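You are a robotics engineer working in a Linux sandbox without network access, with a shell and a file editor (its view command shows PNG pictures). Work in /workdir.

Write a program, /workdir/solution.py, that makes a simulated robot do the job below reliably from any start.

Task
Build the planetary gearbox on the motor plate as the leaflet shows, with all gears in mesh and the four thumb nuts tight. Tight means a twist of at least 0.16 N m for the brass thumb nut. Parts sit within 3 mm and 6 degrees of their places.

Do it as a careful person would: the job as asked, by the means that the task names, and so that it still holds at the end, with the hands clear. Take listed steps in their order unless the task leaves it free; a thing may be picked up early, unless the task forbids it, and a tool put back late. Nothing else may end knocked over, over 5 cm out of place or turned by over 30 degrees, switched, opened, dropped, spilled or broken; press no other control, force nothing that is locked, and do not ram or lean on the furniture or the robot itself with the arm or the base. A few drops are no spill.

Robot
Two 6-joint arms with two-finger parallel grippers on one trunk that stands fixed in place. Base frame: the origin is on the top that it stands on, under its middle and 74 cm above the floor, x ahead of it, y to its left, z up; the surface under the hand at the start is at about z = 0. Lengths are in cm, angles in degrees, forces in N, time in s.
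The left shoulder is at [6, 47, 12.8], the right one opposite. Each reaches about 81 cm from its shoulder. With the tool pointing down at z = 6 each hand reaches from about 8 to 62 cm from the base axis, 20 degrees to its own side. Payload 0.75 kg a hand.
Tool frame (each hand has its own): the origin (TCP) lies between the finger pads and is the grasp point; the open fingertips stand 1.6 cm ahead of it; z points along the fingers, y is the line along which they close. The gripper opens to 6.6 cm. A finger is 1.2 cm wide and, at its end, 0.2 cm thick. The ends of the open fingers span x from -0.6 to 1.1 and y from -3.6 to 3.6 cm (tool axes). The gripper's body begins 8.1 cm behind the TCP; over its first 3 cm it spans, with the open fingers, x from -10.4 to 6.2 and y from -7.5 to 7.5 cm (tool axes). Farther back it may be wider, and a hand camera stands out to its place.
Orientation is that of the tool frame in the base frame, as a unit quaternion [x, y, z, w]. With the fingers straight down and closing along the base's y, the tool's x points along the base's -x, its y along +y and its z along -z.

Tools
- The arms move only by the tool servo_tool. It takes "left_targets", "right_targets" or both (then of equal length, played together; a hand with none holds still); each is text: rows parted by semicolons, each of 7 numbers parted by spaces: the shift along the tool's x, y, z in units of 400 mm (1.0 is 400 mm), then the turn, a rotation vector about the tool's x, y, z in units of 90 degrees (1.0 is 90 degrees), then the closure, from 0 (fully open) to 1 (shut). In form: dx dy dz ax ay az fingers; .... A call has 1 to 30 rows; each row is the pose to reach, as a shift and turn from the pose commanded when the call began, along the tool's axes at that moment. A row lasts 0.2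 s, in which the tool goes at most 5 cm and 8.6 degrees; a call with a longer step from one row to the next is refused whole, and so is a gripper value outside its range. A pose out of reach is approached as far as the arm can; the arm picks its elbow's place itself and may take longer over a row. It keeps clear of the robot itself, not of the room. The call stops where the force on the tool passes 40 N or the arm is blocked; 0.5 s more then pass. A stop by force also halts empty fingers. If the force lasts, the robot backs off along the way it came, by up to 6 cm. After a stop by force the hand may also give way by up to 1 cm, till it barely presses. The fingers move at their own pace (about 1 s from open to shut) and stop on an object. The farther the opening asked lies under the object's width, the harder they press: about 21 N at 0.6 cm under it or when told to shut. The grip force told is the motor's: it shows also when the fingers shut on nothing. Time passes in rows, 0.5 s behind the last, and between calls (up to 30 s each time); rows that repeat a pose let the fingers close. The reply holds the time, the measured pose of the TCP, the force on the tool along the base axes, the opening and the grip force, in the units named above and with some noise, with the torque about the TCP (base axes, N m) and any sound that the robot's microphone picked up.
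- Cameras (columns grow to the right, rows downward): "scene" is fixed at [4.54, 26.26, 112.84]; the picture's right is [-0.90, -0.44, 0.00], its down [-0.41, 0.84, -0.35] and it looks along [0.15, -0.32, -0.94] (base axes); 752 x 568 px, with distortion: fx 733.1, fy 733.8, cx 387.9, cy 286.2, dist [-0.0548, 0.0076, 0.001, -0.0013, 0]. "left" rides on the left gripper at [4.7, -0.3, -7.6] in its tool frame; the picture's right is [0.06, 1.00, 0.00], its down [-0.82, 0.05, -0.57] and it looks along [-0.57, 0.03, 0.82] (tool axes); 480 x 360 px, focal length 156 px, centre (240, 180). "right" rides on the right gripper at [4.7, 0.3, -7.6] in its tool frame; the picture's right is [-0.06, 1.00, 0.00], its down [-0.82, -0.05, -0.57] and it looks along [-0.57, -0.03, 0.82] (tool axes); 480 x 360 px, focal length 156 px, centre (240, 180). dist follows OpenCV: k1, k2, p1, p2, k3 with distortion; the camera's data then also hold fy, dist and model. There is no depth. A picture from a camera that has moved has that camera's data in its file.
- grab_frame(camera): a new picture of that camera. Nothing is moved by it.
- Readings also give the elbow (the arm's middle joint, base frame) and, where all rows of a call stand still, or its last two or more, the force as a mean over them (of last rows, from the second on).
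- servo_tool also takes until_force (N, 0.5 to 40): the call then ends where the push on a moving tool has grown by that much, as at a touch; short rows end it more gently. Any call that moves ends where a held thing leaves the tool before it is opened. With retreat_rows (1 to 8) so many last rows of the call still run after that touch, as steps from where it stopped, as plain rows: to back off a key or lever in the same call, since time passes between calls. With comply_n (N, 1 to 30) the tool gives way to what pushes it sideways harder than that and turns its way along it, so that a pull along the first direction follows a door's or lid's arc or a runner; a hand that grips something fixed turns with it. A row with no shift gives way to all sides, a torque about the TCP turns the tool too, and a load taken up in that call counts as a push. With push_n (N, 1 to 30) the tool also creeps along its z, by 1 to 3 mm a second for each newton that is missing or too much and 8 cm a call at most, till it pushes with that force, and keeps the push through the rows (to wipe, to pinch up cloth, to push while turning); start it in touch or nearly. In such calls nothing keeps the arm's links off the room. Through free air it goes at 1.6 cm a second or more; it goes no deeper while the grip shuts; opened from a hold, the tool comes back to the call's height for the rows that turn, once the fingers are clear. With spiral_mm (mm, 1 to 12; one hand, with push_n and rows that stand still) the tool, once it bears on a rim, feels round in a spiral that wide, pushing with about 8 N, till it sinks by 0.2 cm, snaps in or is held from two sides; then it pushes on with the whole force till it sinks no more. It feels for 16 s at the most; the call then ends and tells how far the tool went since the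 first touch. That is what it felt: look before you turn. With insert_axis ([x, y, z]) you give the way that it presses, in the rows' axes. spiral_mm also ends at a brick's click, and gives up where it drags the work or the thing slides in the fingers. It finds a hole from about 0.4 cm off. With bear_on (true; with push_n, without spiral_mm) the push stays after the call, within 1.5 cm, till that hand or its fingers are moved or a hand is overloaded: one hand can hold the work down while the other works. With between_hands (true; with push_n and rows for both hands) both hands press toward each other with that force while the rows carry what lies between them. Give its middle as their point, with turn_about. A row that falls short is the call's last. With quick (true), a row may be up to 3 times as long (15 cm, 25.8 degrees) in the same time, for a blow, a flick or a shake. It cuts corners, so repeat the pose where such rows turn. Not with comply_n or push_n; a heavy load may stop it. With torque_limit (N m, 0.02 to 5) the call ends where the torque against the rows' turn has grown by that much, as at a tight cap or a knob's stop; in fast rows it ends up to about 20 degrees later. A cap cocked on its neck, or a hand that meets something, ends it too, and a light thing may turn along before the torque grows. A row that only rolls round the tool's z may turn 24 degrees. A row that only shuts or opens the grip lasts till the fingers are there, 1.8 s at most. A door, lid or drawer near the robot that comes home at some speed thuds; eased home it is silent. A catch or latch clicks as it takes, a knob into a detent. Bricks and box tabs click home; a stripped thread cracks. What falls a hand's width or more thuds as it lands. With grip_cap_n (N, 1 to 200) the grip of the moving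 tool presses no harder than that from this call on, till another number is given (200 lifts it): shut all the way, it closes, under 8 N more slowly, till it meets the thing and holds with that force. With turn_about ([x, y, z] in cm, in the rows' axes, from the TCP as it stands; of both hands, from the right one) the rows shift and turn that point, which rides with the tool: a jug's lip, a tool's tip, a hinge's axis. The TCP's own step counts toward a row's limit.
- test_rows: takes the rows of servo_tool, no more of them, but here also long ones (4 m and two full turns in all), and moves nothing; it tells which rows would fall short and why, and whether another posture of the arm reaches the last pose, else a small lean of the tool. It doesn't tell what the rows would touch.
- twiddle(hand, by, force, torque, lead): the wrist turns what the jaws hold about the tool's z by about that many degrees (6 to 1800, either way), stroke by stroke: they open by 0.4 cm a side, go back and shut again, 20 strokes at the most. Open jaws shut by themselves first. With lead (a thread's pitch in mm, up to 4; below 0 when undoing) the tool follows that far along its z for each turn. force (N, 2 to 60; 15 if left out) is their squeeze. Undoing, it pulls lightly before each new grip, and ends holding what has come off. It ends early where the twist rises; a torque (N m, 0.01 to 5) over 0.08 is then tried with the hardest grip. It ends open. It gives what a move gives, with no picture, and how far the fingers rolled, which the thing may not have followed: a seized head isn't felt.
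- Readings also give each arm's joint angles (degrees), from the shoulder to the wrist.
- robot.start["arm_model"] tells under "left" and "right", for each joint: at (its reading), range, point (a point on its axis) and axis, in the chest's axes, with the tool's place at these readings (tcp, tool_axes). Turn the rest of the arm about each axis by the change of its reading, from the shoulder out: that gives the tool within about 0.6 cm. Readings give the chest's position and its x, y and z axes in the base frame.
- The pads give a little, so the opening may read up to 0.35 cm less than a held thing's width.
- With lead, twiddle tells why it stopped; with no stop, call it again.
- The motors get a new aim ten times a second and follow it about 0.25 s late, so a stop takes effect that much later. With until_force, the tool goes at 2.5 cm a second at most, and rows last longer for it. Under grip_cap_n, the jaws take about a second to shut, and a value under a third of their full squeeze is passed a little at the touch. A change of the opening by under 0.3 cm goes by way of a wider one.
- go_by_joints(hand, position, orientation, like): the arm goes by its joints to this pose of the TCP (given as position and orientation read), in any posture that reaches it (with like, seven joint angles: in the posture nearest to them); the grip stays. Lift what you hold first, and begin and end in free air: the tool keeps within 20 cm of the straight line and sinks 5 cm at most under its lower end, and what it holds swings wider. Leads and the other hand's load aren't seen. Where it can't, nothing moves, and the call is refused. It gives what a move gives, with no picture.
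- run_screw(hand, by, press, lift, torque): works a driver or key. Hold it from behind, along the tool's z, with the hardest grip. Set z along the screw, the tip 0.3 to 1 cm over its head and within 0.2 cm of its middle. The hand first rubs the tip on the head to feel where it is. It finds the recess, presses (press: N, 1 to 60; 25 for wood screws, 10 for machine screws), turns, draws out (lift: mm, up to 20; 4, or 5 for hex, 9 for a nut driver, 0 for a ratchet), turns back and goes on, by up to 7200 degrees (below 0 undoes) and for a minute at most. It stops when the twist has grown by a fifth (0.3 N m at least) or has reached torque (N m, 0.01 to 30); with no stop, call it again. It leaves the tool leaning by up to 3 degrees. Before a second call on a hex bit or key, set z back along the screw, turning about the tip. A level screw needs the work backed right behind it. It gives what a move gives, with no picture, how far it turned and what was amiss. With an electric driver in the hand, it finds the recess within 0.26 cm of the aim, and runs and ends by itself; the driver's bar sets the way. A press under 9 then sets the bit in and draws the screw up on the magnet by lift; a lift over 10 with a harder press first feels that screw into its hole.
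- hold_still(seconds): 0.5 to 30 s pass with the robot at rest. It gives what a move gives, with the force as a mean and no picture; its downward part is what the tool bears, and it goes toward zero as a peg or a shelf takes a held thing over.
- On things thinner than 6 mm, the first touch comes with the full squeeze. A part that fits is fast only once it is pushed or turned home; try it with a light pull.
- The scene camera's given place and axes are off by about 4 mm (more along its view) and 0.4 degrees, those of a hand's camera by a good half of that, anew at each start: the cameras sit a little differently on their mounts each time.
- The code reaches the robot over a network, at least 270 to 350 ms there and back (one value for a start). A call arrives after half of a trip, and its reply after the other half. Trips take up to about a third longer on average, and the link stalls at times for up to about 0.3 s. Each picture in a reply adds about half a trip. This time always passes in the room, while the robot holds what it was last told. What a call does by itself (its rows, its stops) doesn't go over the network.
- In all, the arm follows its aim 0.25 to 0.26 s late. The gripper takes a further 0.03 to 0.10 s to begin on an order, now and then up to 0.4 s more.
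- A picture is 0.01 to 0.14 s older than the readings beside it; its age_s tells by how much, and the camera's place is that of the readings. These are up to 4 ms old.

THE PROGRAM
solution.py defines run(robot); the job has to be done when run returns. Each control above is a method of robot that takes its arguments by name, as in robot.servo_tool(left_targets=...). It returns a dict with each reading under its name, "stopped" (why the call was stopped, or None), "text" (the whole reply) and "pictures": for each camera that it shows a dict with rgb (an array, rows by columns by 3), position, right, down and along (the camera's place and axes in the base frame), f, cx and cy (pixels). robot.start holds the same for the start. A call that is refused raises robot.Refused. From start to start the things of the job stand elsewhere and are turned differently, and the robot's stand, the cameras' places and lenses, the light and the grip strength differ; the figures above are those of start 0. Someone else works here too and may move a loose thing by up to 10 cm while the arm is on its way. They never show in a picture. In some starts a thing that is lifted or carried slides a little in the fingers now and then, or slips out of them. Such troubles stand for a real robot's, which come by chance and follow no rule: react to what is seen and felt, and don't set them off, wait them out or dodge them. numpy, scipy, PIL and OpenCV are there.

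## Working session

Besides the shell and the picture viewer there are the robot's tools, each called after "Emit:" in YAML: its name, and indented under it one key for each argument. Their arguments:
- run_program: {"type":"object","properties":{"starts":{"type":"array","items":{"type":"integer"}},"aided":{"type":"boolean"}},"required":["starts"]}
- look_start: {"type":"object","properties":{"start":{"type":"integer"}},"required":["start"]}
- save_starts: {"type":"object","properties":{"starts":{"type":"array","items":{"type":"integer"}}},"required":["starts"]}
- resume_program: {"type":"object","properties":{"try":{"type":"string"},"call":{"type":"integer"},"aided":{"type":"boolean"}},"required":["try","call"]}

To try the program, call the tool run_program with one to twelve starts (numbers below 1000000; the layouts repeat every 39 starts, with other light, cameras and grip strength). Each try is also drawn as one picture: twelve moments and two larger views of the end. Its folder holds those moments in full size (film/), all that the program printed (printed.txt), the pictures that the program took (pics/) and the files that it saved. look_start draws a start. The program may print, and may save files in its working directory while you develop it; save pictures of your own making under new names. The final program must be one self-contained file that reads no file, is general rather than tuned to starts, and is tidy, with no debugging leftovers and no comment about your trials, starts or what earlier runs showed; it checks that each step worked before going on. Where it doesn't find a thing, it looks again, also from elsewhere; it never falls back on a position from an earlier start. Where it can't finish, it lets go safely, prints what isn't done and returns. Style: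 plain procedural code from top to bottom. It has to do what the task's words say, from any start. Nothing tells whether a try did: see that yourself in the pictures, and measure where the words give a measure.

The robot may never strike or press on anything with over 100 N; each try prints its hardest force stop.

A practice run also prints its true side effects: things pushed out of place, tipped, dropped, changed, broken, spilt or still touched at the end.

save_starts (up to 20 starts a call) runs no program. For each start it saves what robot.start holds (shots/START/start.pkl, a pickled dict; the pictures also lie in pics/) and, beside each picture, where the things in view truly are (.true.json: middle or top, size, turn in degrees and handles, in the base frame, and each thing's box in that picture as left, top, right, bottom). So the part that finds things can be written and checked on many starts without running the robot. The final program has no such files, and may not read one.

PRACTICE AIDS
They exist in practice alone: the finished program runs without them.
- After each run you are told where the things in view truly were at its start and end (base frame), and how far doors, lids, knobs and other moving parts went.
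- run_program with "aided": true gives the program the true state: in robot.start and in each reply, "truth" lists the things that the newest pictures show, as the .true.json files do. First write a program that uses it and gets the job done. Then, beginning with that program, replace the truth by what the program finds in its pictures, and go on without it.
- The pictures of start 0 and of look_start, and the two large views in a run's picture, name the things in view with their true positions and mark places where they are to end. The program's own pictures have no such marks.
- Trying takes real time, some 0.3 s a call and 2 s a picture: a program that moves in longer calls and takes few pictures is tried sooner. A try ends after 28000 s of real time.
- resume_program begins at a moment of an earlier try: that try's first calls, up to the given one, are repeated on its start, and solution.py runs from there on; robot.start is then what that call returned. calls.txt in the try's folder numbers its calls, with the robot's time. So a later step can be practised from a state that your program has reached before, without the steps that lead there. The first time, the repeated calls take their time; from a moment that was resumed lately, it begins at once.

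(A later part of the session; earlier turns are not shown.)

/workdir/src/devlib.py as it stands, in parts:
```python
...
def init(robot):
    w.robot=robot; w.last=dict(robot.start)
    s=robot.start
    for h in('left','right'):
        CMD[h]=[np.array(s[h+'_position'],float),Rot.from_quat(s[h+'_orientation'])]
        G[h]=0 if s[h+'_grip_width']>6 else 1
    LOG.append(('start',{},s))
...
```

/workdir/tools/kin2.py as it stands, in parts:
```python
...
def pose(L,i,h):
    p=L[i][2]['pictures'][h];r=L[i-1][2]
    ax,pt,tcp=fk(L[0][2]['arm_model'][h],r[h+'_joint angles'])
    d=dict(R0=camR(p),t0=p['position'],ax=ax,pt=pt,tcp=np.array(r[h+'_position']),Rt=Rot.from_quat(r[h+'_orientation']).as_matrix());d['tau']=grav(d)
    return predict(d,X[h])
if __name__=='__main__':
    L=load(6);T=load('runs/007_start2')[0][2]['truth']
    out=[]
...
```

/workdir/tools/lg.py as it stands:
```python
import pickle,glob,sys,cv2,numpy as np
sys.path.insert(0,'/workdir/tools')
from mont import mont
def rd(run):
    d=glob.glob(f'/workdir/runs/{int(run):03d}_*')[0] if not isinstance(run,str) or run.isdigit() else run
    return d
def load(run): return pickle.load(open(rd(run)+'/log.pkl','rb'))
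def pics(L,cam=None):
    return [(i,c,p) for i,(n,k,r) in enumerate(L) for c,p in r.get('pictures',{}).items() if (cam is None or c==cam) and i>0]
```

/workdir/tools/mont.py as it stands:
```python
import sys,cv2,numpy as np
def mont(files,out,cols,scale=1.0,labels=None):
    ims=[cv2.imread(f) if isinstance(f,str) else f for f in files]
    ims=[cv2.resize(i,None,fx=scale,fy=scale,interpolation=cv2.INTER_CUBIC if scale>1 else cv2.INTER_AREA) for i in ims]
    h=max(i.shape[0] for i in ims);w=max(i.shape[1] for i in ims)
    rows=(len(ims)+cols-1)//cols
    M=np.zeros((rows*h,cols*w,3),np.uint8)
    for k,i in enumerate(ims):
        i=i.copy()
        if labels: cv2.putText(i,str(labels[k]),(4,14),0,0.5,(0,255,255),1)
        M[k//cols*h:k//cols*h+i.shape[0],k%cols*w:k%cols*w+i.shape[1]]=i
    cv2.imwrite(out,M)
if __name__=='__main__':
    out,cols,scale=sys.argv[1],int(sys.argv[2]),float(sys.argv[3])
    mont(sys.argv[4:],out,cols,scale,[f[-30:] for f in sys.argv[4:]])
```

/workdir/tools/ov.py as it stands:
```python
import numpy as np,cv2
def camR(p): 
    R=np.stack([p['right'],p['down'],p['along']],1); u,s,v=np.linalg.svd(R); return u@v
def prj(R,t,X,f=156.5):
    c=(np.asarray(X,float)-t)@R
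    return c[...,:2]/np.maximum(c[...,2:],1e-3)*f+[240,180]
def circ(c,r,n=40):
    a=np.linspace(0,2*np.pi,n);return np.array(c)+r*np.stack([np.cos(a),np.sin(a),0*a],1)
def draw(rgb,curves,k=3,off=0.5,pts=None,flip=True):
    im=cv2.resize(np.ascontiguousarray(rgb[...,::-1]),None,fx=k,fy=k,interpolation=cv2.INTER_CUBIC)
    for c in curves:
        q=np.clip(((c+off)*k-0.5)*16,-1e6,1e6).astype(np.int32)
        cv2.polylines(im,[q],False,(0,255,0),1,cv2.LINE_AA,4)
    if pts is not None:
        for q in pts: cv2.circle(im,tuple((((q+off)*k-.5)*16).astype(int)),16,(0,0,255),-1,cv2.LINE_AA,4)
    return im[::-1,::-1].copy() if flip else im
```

```bash
cd /workdir; python3 - <<'E'
import sys;sys.path.insert(0,'tools')
from kin2 import *
L=load(8);P=pics(L)
T=[(34.2,-29.5,3.3),(42.5,-18.3,2.3),(27.5,-16,1.1),(21,-28.7,2.6),(12.1,-20.8,1.1),(47.2,-29.8,2.3),(26.3,22.9,2.4),(43.5,16.7,1),(41.5,29,1.7),(26,34.5,1.7),(59.1,27.5,1.7)]
out={}
for i,h,p in P:
    R,t=pose(L,i,h);tcp=L[i-1][2][h+'_position']
    k=min(range(len(T)),key=lambda k:np.hypot(T[k][0]-tcp[0],T[k][1]-tcp[1]))
    c=prj(R,t,[[T[k][0],T[k][1],T[k][2]/2]])[0]
    out.setdefault(k,[]).append((i,cv2.getRectSubPix(p['rgb'],(80,80),tuple(c))[::-1,::-1,::-1]))
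ims=[];lb=[]
for k in(0,1,2,3,8,9):
    for i,im in out[k][:4]: ims.append(im);lb.append(i)
mont(ims,'view/a.png',4,4.5,lb)
print({k:[i for i,_ in v] for k,v in out.items()})
E
```

```text
{0: [5, 7, 9, 11, 13, 15], 1: [19, 21, 23, 25, 27, 29], 2: [33, 35, 37, 39, 41], 3: [45, 47, 49, 51, 53, 55], 4: [59, 61, 63, 65, 67, 69], 5: [73, 75, 77, 79, 81, 83], 6: [88, 90, 92, 94, 96, 98], 7: [102, 104, 106, 108, 110, 112], 8: [116, 118, 120, 122, 124, 126], 9: [130, 132, 134, 136, 138, 140], 10: [144, 146, 148, 150, 152]}
```

View /workdir/view/a.png

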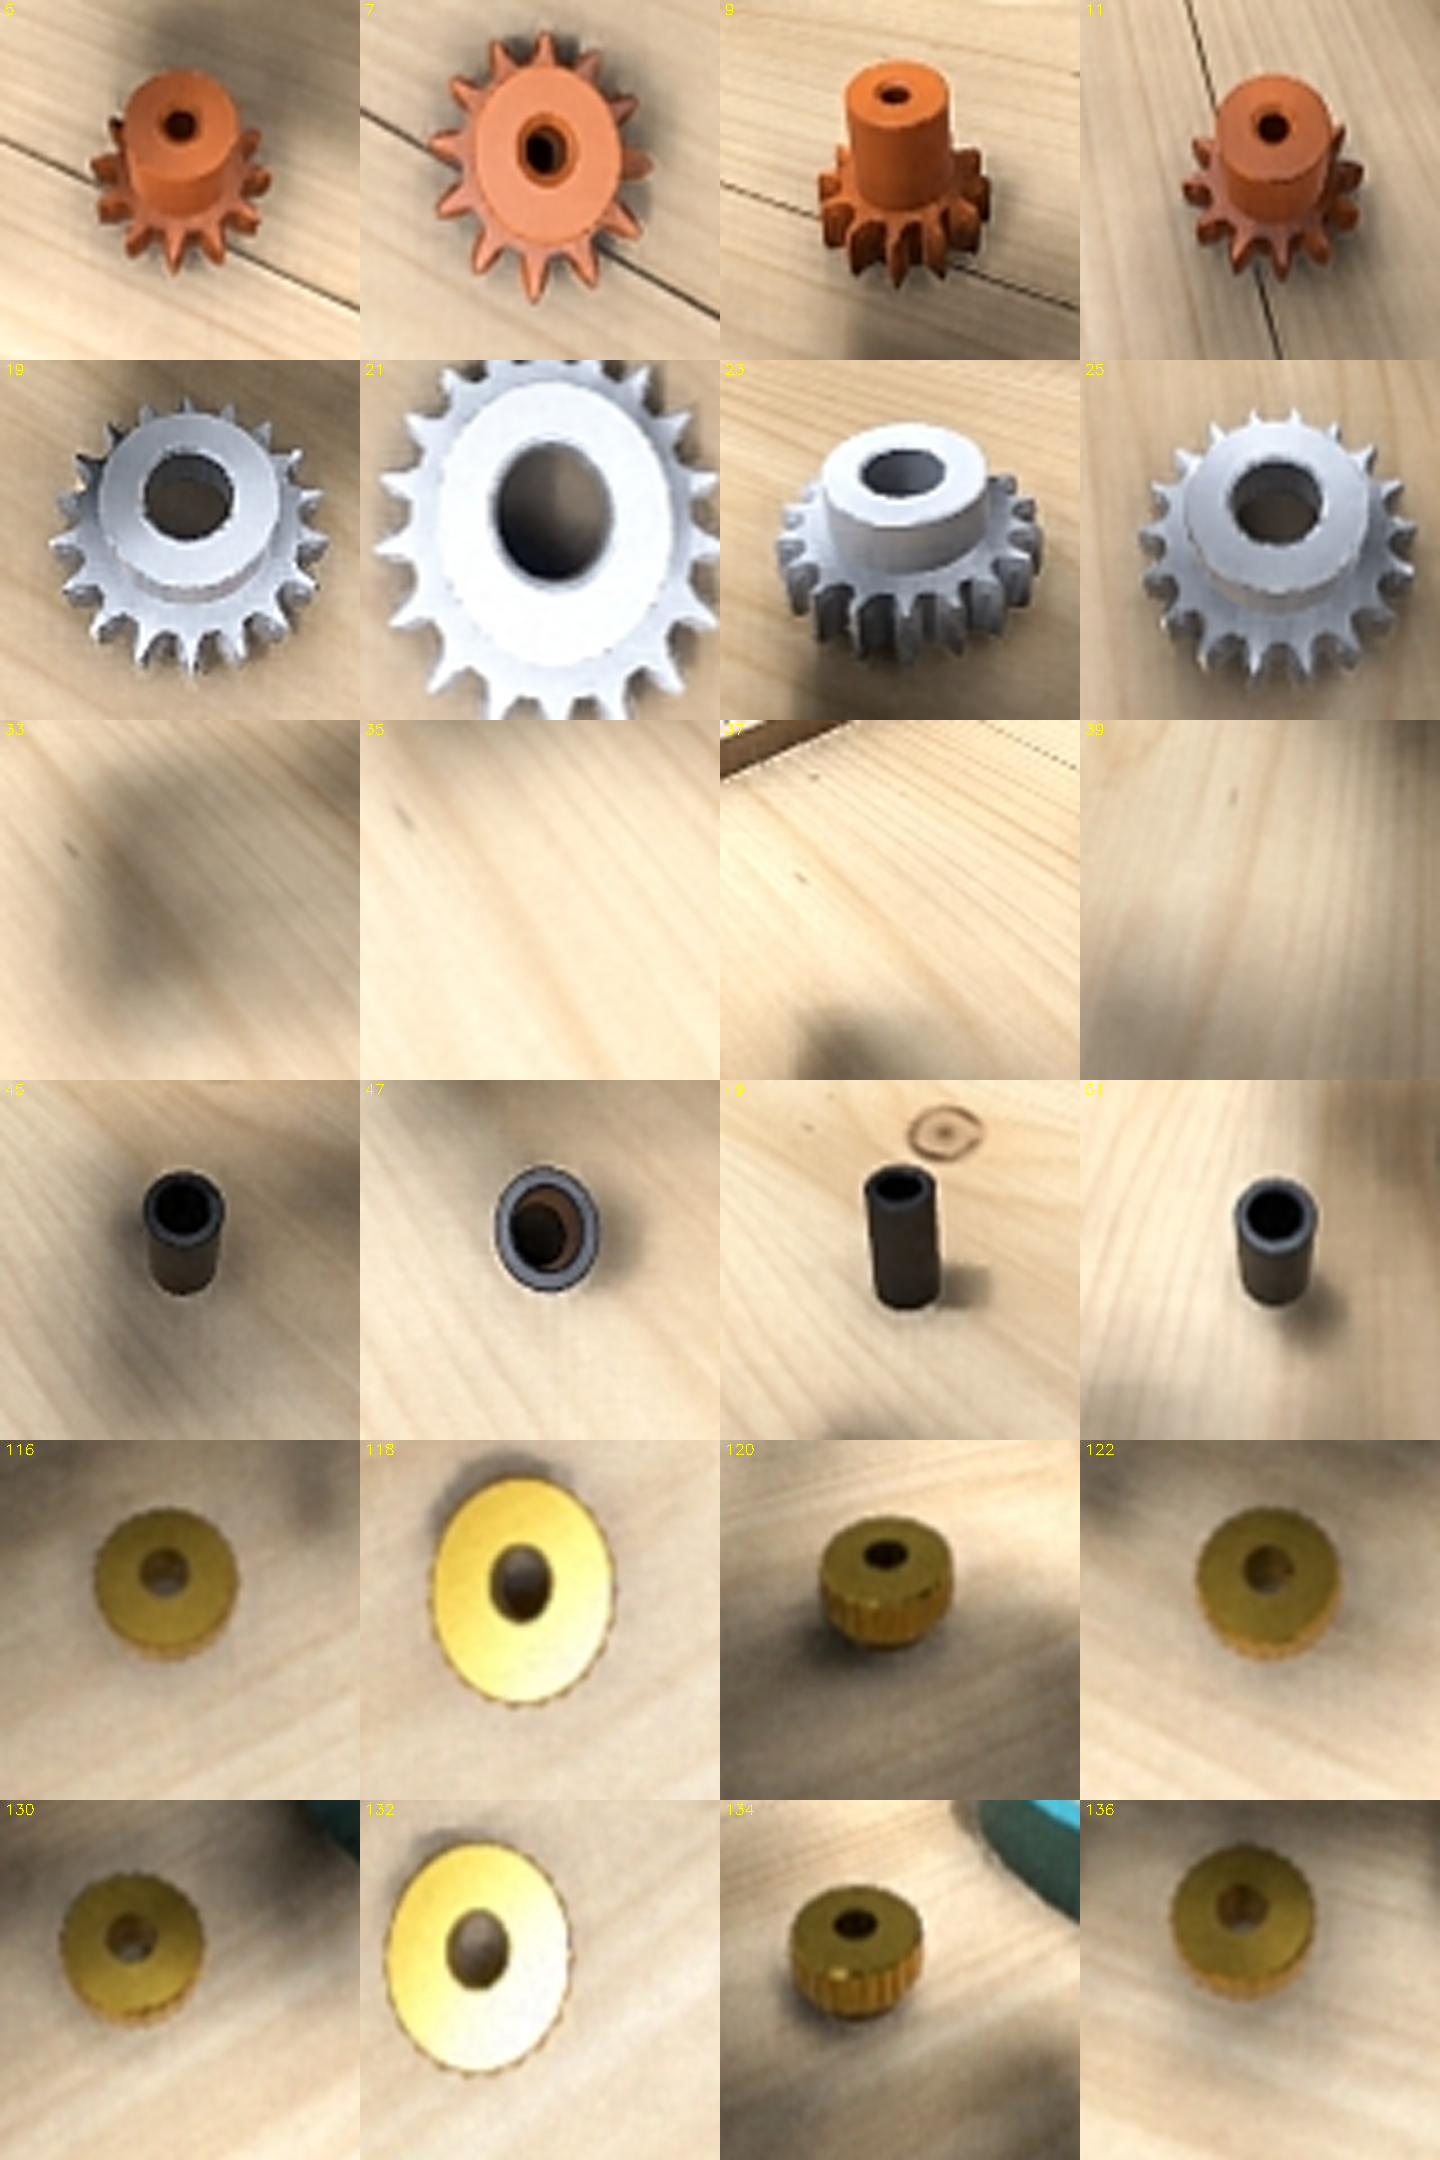

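```bash
cd /workdir; python3 - <<'E'
import sys;sys.path.insert(0,'tools')
from lg import *
L=load('runs/007_start2');P=pics(L,'right')[-6:]
out=[]
for i,h,p in (P[0],P[2],P[4],P[5]):
    print(i,L[i-1][2]['right_grip_width'])
    g=(255*(p['rgb']/255.)**.5).astype(np.uint8)[110:,:300,::-1]
    im=cv2.resize(g,None,fx=3,fy=3,interpolation=cv2.INTER_CUBIC)
    for x in range(0,300,20): cv2.line(im,(x*3,0),(x*3,8),(0,0,255));cv2.putText(im,str(x),(x*3,20),0,.4,(0,0,255))
    for y in range(120,360,20): cv2.line(im,(0,(y-110)*3),(8,(y-110)*3),(0,0,255));cv2.putText(im,str(y),(10,(y-110)*3+4),0,.4,(0,0,255))
    out.append(im)
mont(out,'view/a.png',2,1)
from scipy.spatial.transform import Rotation as Rot
from ov import camR
for h in('left','right'):
    A=[]
    for i,c,p in pics(L,h):
        r=L[i-1][2];Rt=Rot.from_quat(r[h+'_orientation']).as_matrix()
        A.append(np.r_[Rt.T@(p['position']-r[h+'_position']),(Rt.T@camR(p)).T.ravel()])
    print(h,np.mean(A,0).round(4),np.std(A,0).round(4))
E
```

```text
102 6.6
106 4.0
110 1.3
112 0.0
left [ 4.7286e+00 -2.1600e-01 -7.5952e+00  5.9800e-02  9.9820e-01  1.0000e-04
 -8.1700e-01  4.9000e-02 -5.7460e-01 -5.7360e-01  3.4300e-02  8.1840e-01] [0.0473 0.038  0.0218 0.0009 0.0001 0.0009 0.0004 0.0009 0.0006 0.0006
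 0.0009 0.0004]
right [ 4.6089e+00  2.4380e-01 -7.5949e+00 -6.0000e-02  9.9820e-01 -3.0000e-04
 -8.1680e-01 -4.9300e-02 -5.7480e-01 -5.7380e-01 -3.4200e-02  8.1830e-01] [0.0439 0.0595 0.0235 0.0008 0.     0.0008 0.0004 0.0007 0.0006 0.0006
 0.0009 0.0004]
```

View /workdir/view/a.png

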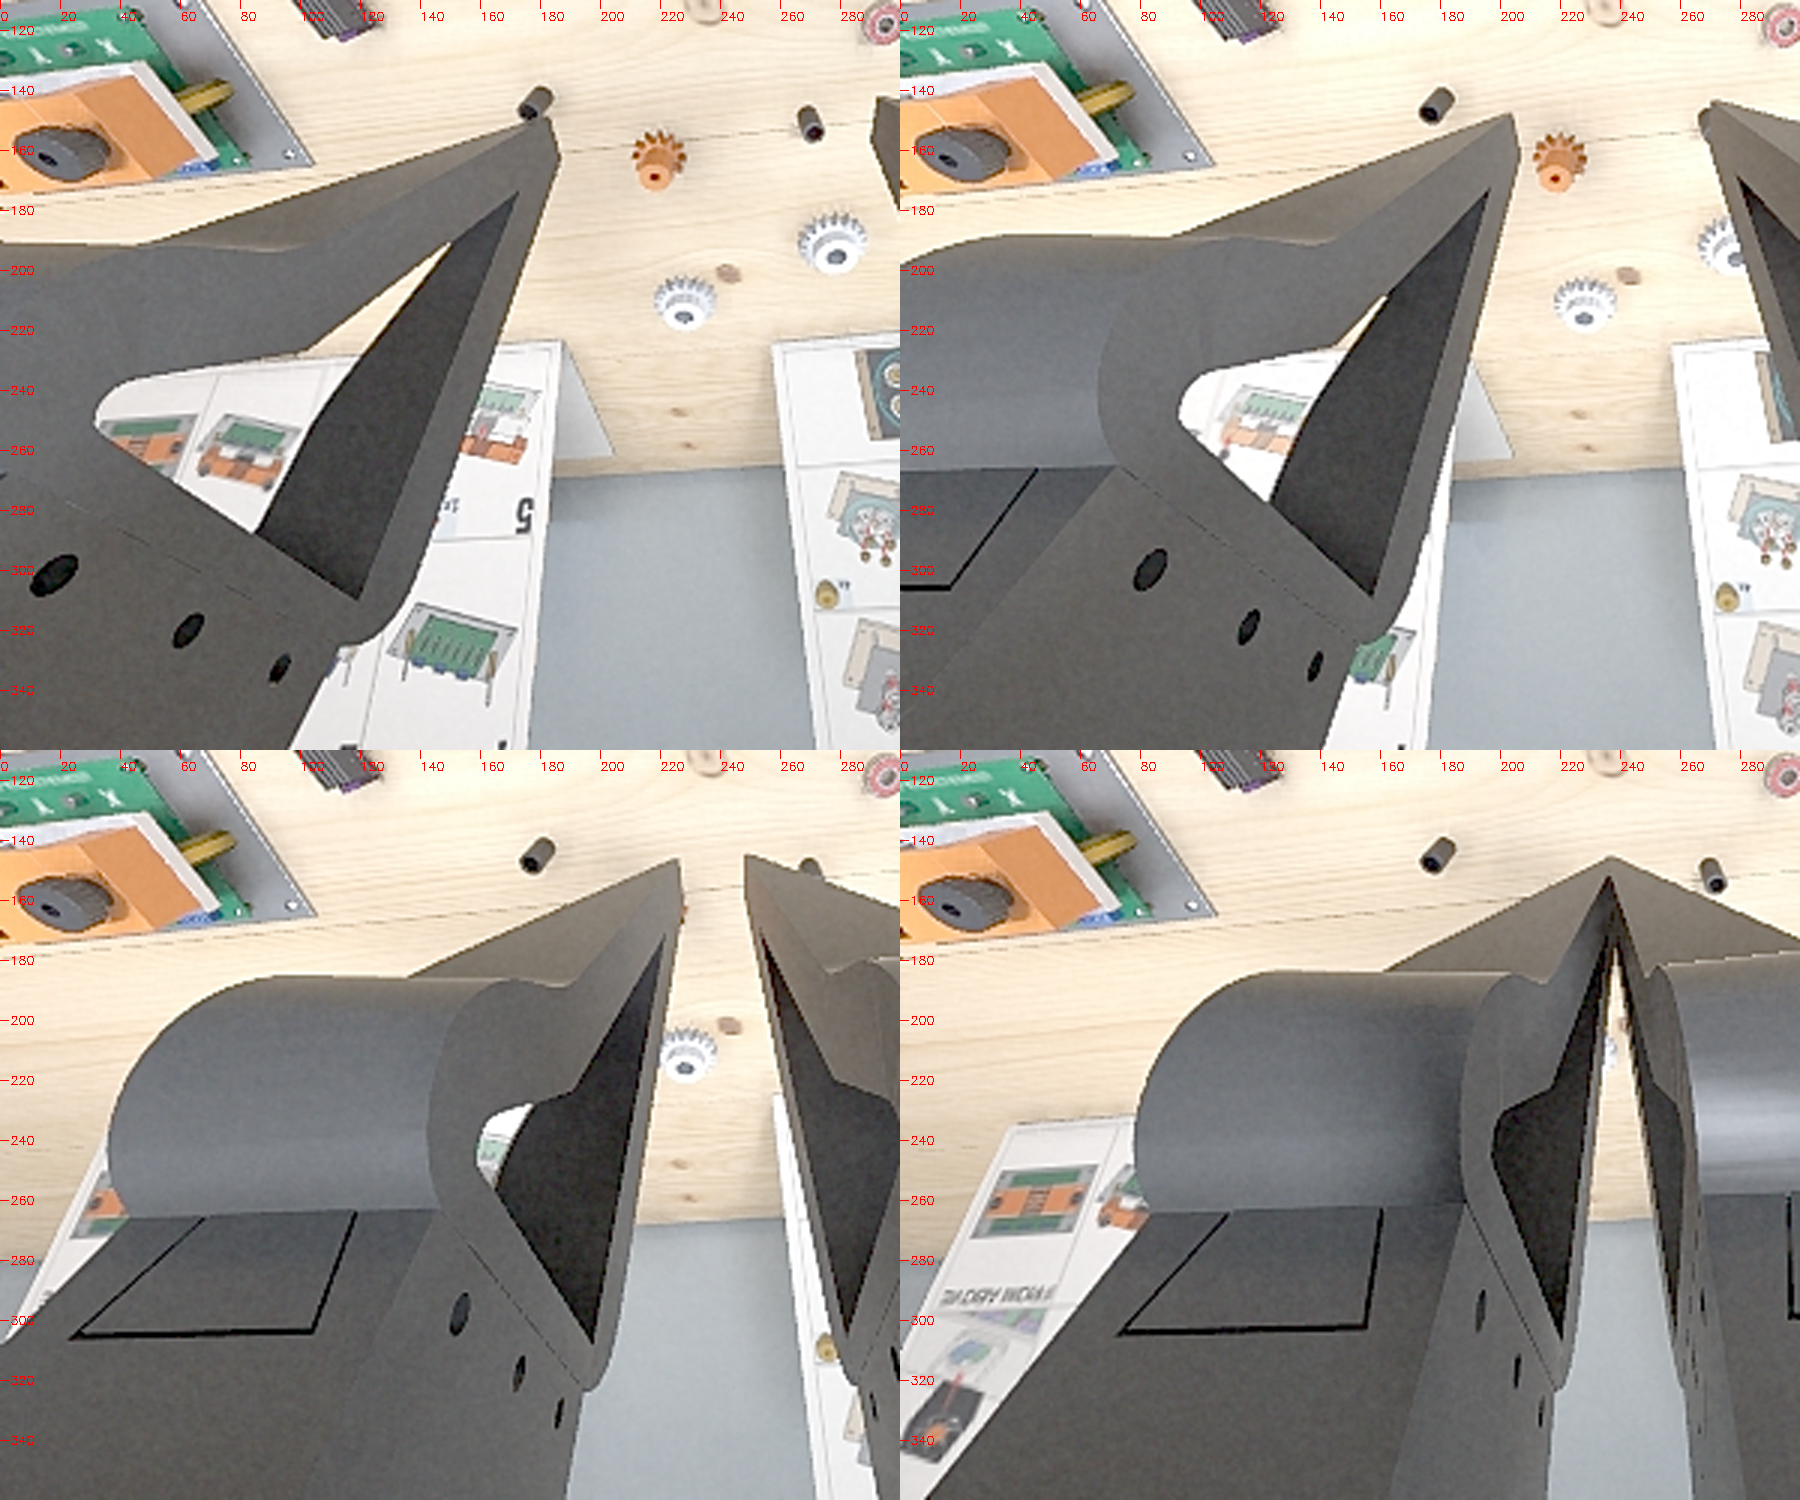

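```bash
cd /workdir; ls -la; ls tools src exp; ls runs 2>/dev/null | head -30; cat src/devlib.py
```

```text
total 6060
drwxr-xr-x 10 agent agent    4096 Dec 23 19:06 .
drwxr-xr-x 22 root  root     4096 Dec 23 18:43 ..
drwxr-xr-x  2 agent agent    4096 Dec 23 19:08 exp
-rw-r--r--  1 agent agent 2970651 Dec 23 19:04 kin.pkl
-rw-r--r--  1 agent agent 3181668 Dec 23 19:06 kin2.pkl
drwxr-xr-x  2 agent agent    4096 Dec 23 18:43 pics
-rw-r--r--  1 agent agent    1782 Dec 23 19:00 plates.pkl
drwxr-xr-x 11 agent agent    4096 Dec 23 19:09 runs
drwxr-xr-x 42 agent agent    4096 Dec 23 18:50 shots
-rw-r--r--  1 agent agent    3079 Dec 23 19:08 solution.py
drwxr-xr-x  2 agent agent    4096 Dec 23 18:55 src
drwxr-xr-x  3 agent agent    4096 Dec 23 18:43 start0
drwxr-xr-x  2 agent agent    4096 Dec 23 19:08 tools
drwxr-xr-x  2 agent agent    4096 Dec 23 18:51 view
exp:
e1.py
e2.py
e3.py

src:
devlib.py

tools:
fit0.py
fr.py
geo.py
kin0.py
kin1.py
kin2.py
lg.py
mont.py
ov.py
plates.py
002_start1
004_start2
005_start2
006_start2
007_start14
007_start16
007_start2
007_start38
008_start2
import numpy as np, time, pickle, cv2
from scipy.spatial.transform import Rotation as Rot
LOG=[]
CMD={}
G={}
class W: pass
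w=W()
def init(robot):
    w.robot=robot; w.last=dict(robot.start)
    s=robot.start
    for h in('left','right'):
        CMD[h]=[np.array(s[h+'_position'],float),Rot.from_quat(s[h+'_orientation'])]
        G[h]=0 if s[h+'_grip_width']>6 else 1
    LOG.append(('start',{},s))
def call(name,**k):
    r=getattr(w.robot,name)(**k)
    LOG.append((name,k,r)); w.last.update(r)
    return r
def save(): pickle.dump(LOG,open('log.pkl','wb'))
def ori(yaw=0,tilt=0):
    return Rot.from_euler('z',yaw,degrees=True)*Rot.from_euler('y',-tilt,degrees=True)*Rot.from_quat([0,1,0,0])
def pos(h): return np.array(w.last[h+'_position'])
def rot(h): return Rot.from_quat(w.last[h+'_orientation'])
def sync(h): CMD[h]=[pos(h),rot(h)]
def extra(r,h):
    return {k:v for k,v in r.items() if not k.startswith(('left_','right_','chest','text','truth','pictures','clock','left joints','right joints','stopped'))}
OUT=open('trace.txt','w')
def say(*a): print(*a,file=OUT,flush=True)
def show(h,r,tag=''):
    say('%3d'%(len(LOG)-1),tag,h,'t',r['clock'],'cmd',CMD[h][0].round(2),'err',(pos(h)-CMD[h][0]).round(2),np.degrees((rot(h)*CMD[h][1].inv()).as_rotvec()).round(1),'F',r[h+'_wrist_force'],'T',r[h+'_wrist_torque'],'w',r[h+'_grip_width'],r[h+'_grasp_force'],r['stopped'],extra(r,h))
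def move(h,p=None,R=None,g=None,step=3,hold=0,n=None,**k):
    p0,R0=CMD[h]
    p=p0 if p is None else np.array(p,float); R=R0 if R is None else R
    if g is not None: G[h]=g
    d=R0.inv().apply(p-p0); rv=(R0.inv()*R).as_rotvec()
    if n is None: n=int(max(1,np.ceil(np.linalg.norm(d)/step),np.ceil(np.degrees(np.linalg.norm(rv))/8)))
    rows=[list(d*min(i,n)/n/40)+list(np.degrees(rv)*min(i,n)/n/90)+[G[h]] for i in range(1,n+hold+1)]
    r=call('servo_tool',**{h+'_targets':';'.join(' '.join('%.6f'%v for v in x) for x in rows)},**k)
    CMD[h]=[p,R]
    show(h,r)
    if r['stopped'] or any('out of reach' in k for k in r): sync(h)
    return r
def grab(c):
    r=call('grab_frame',camera=c); return r['pictures'][c]
```

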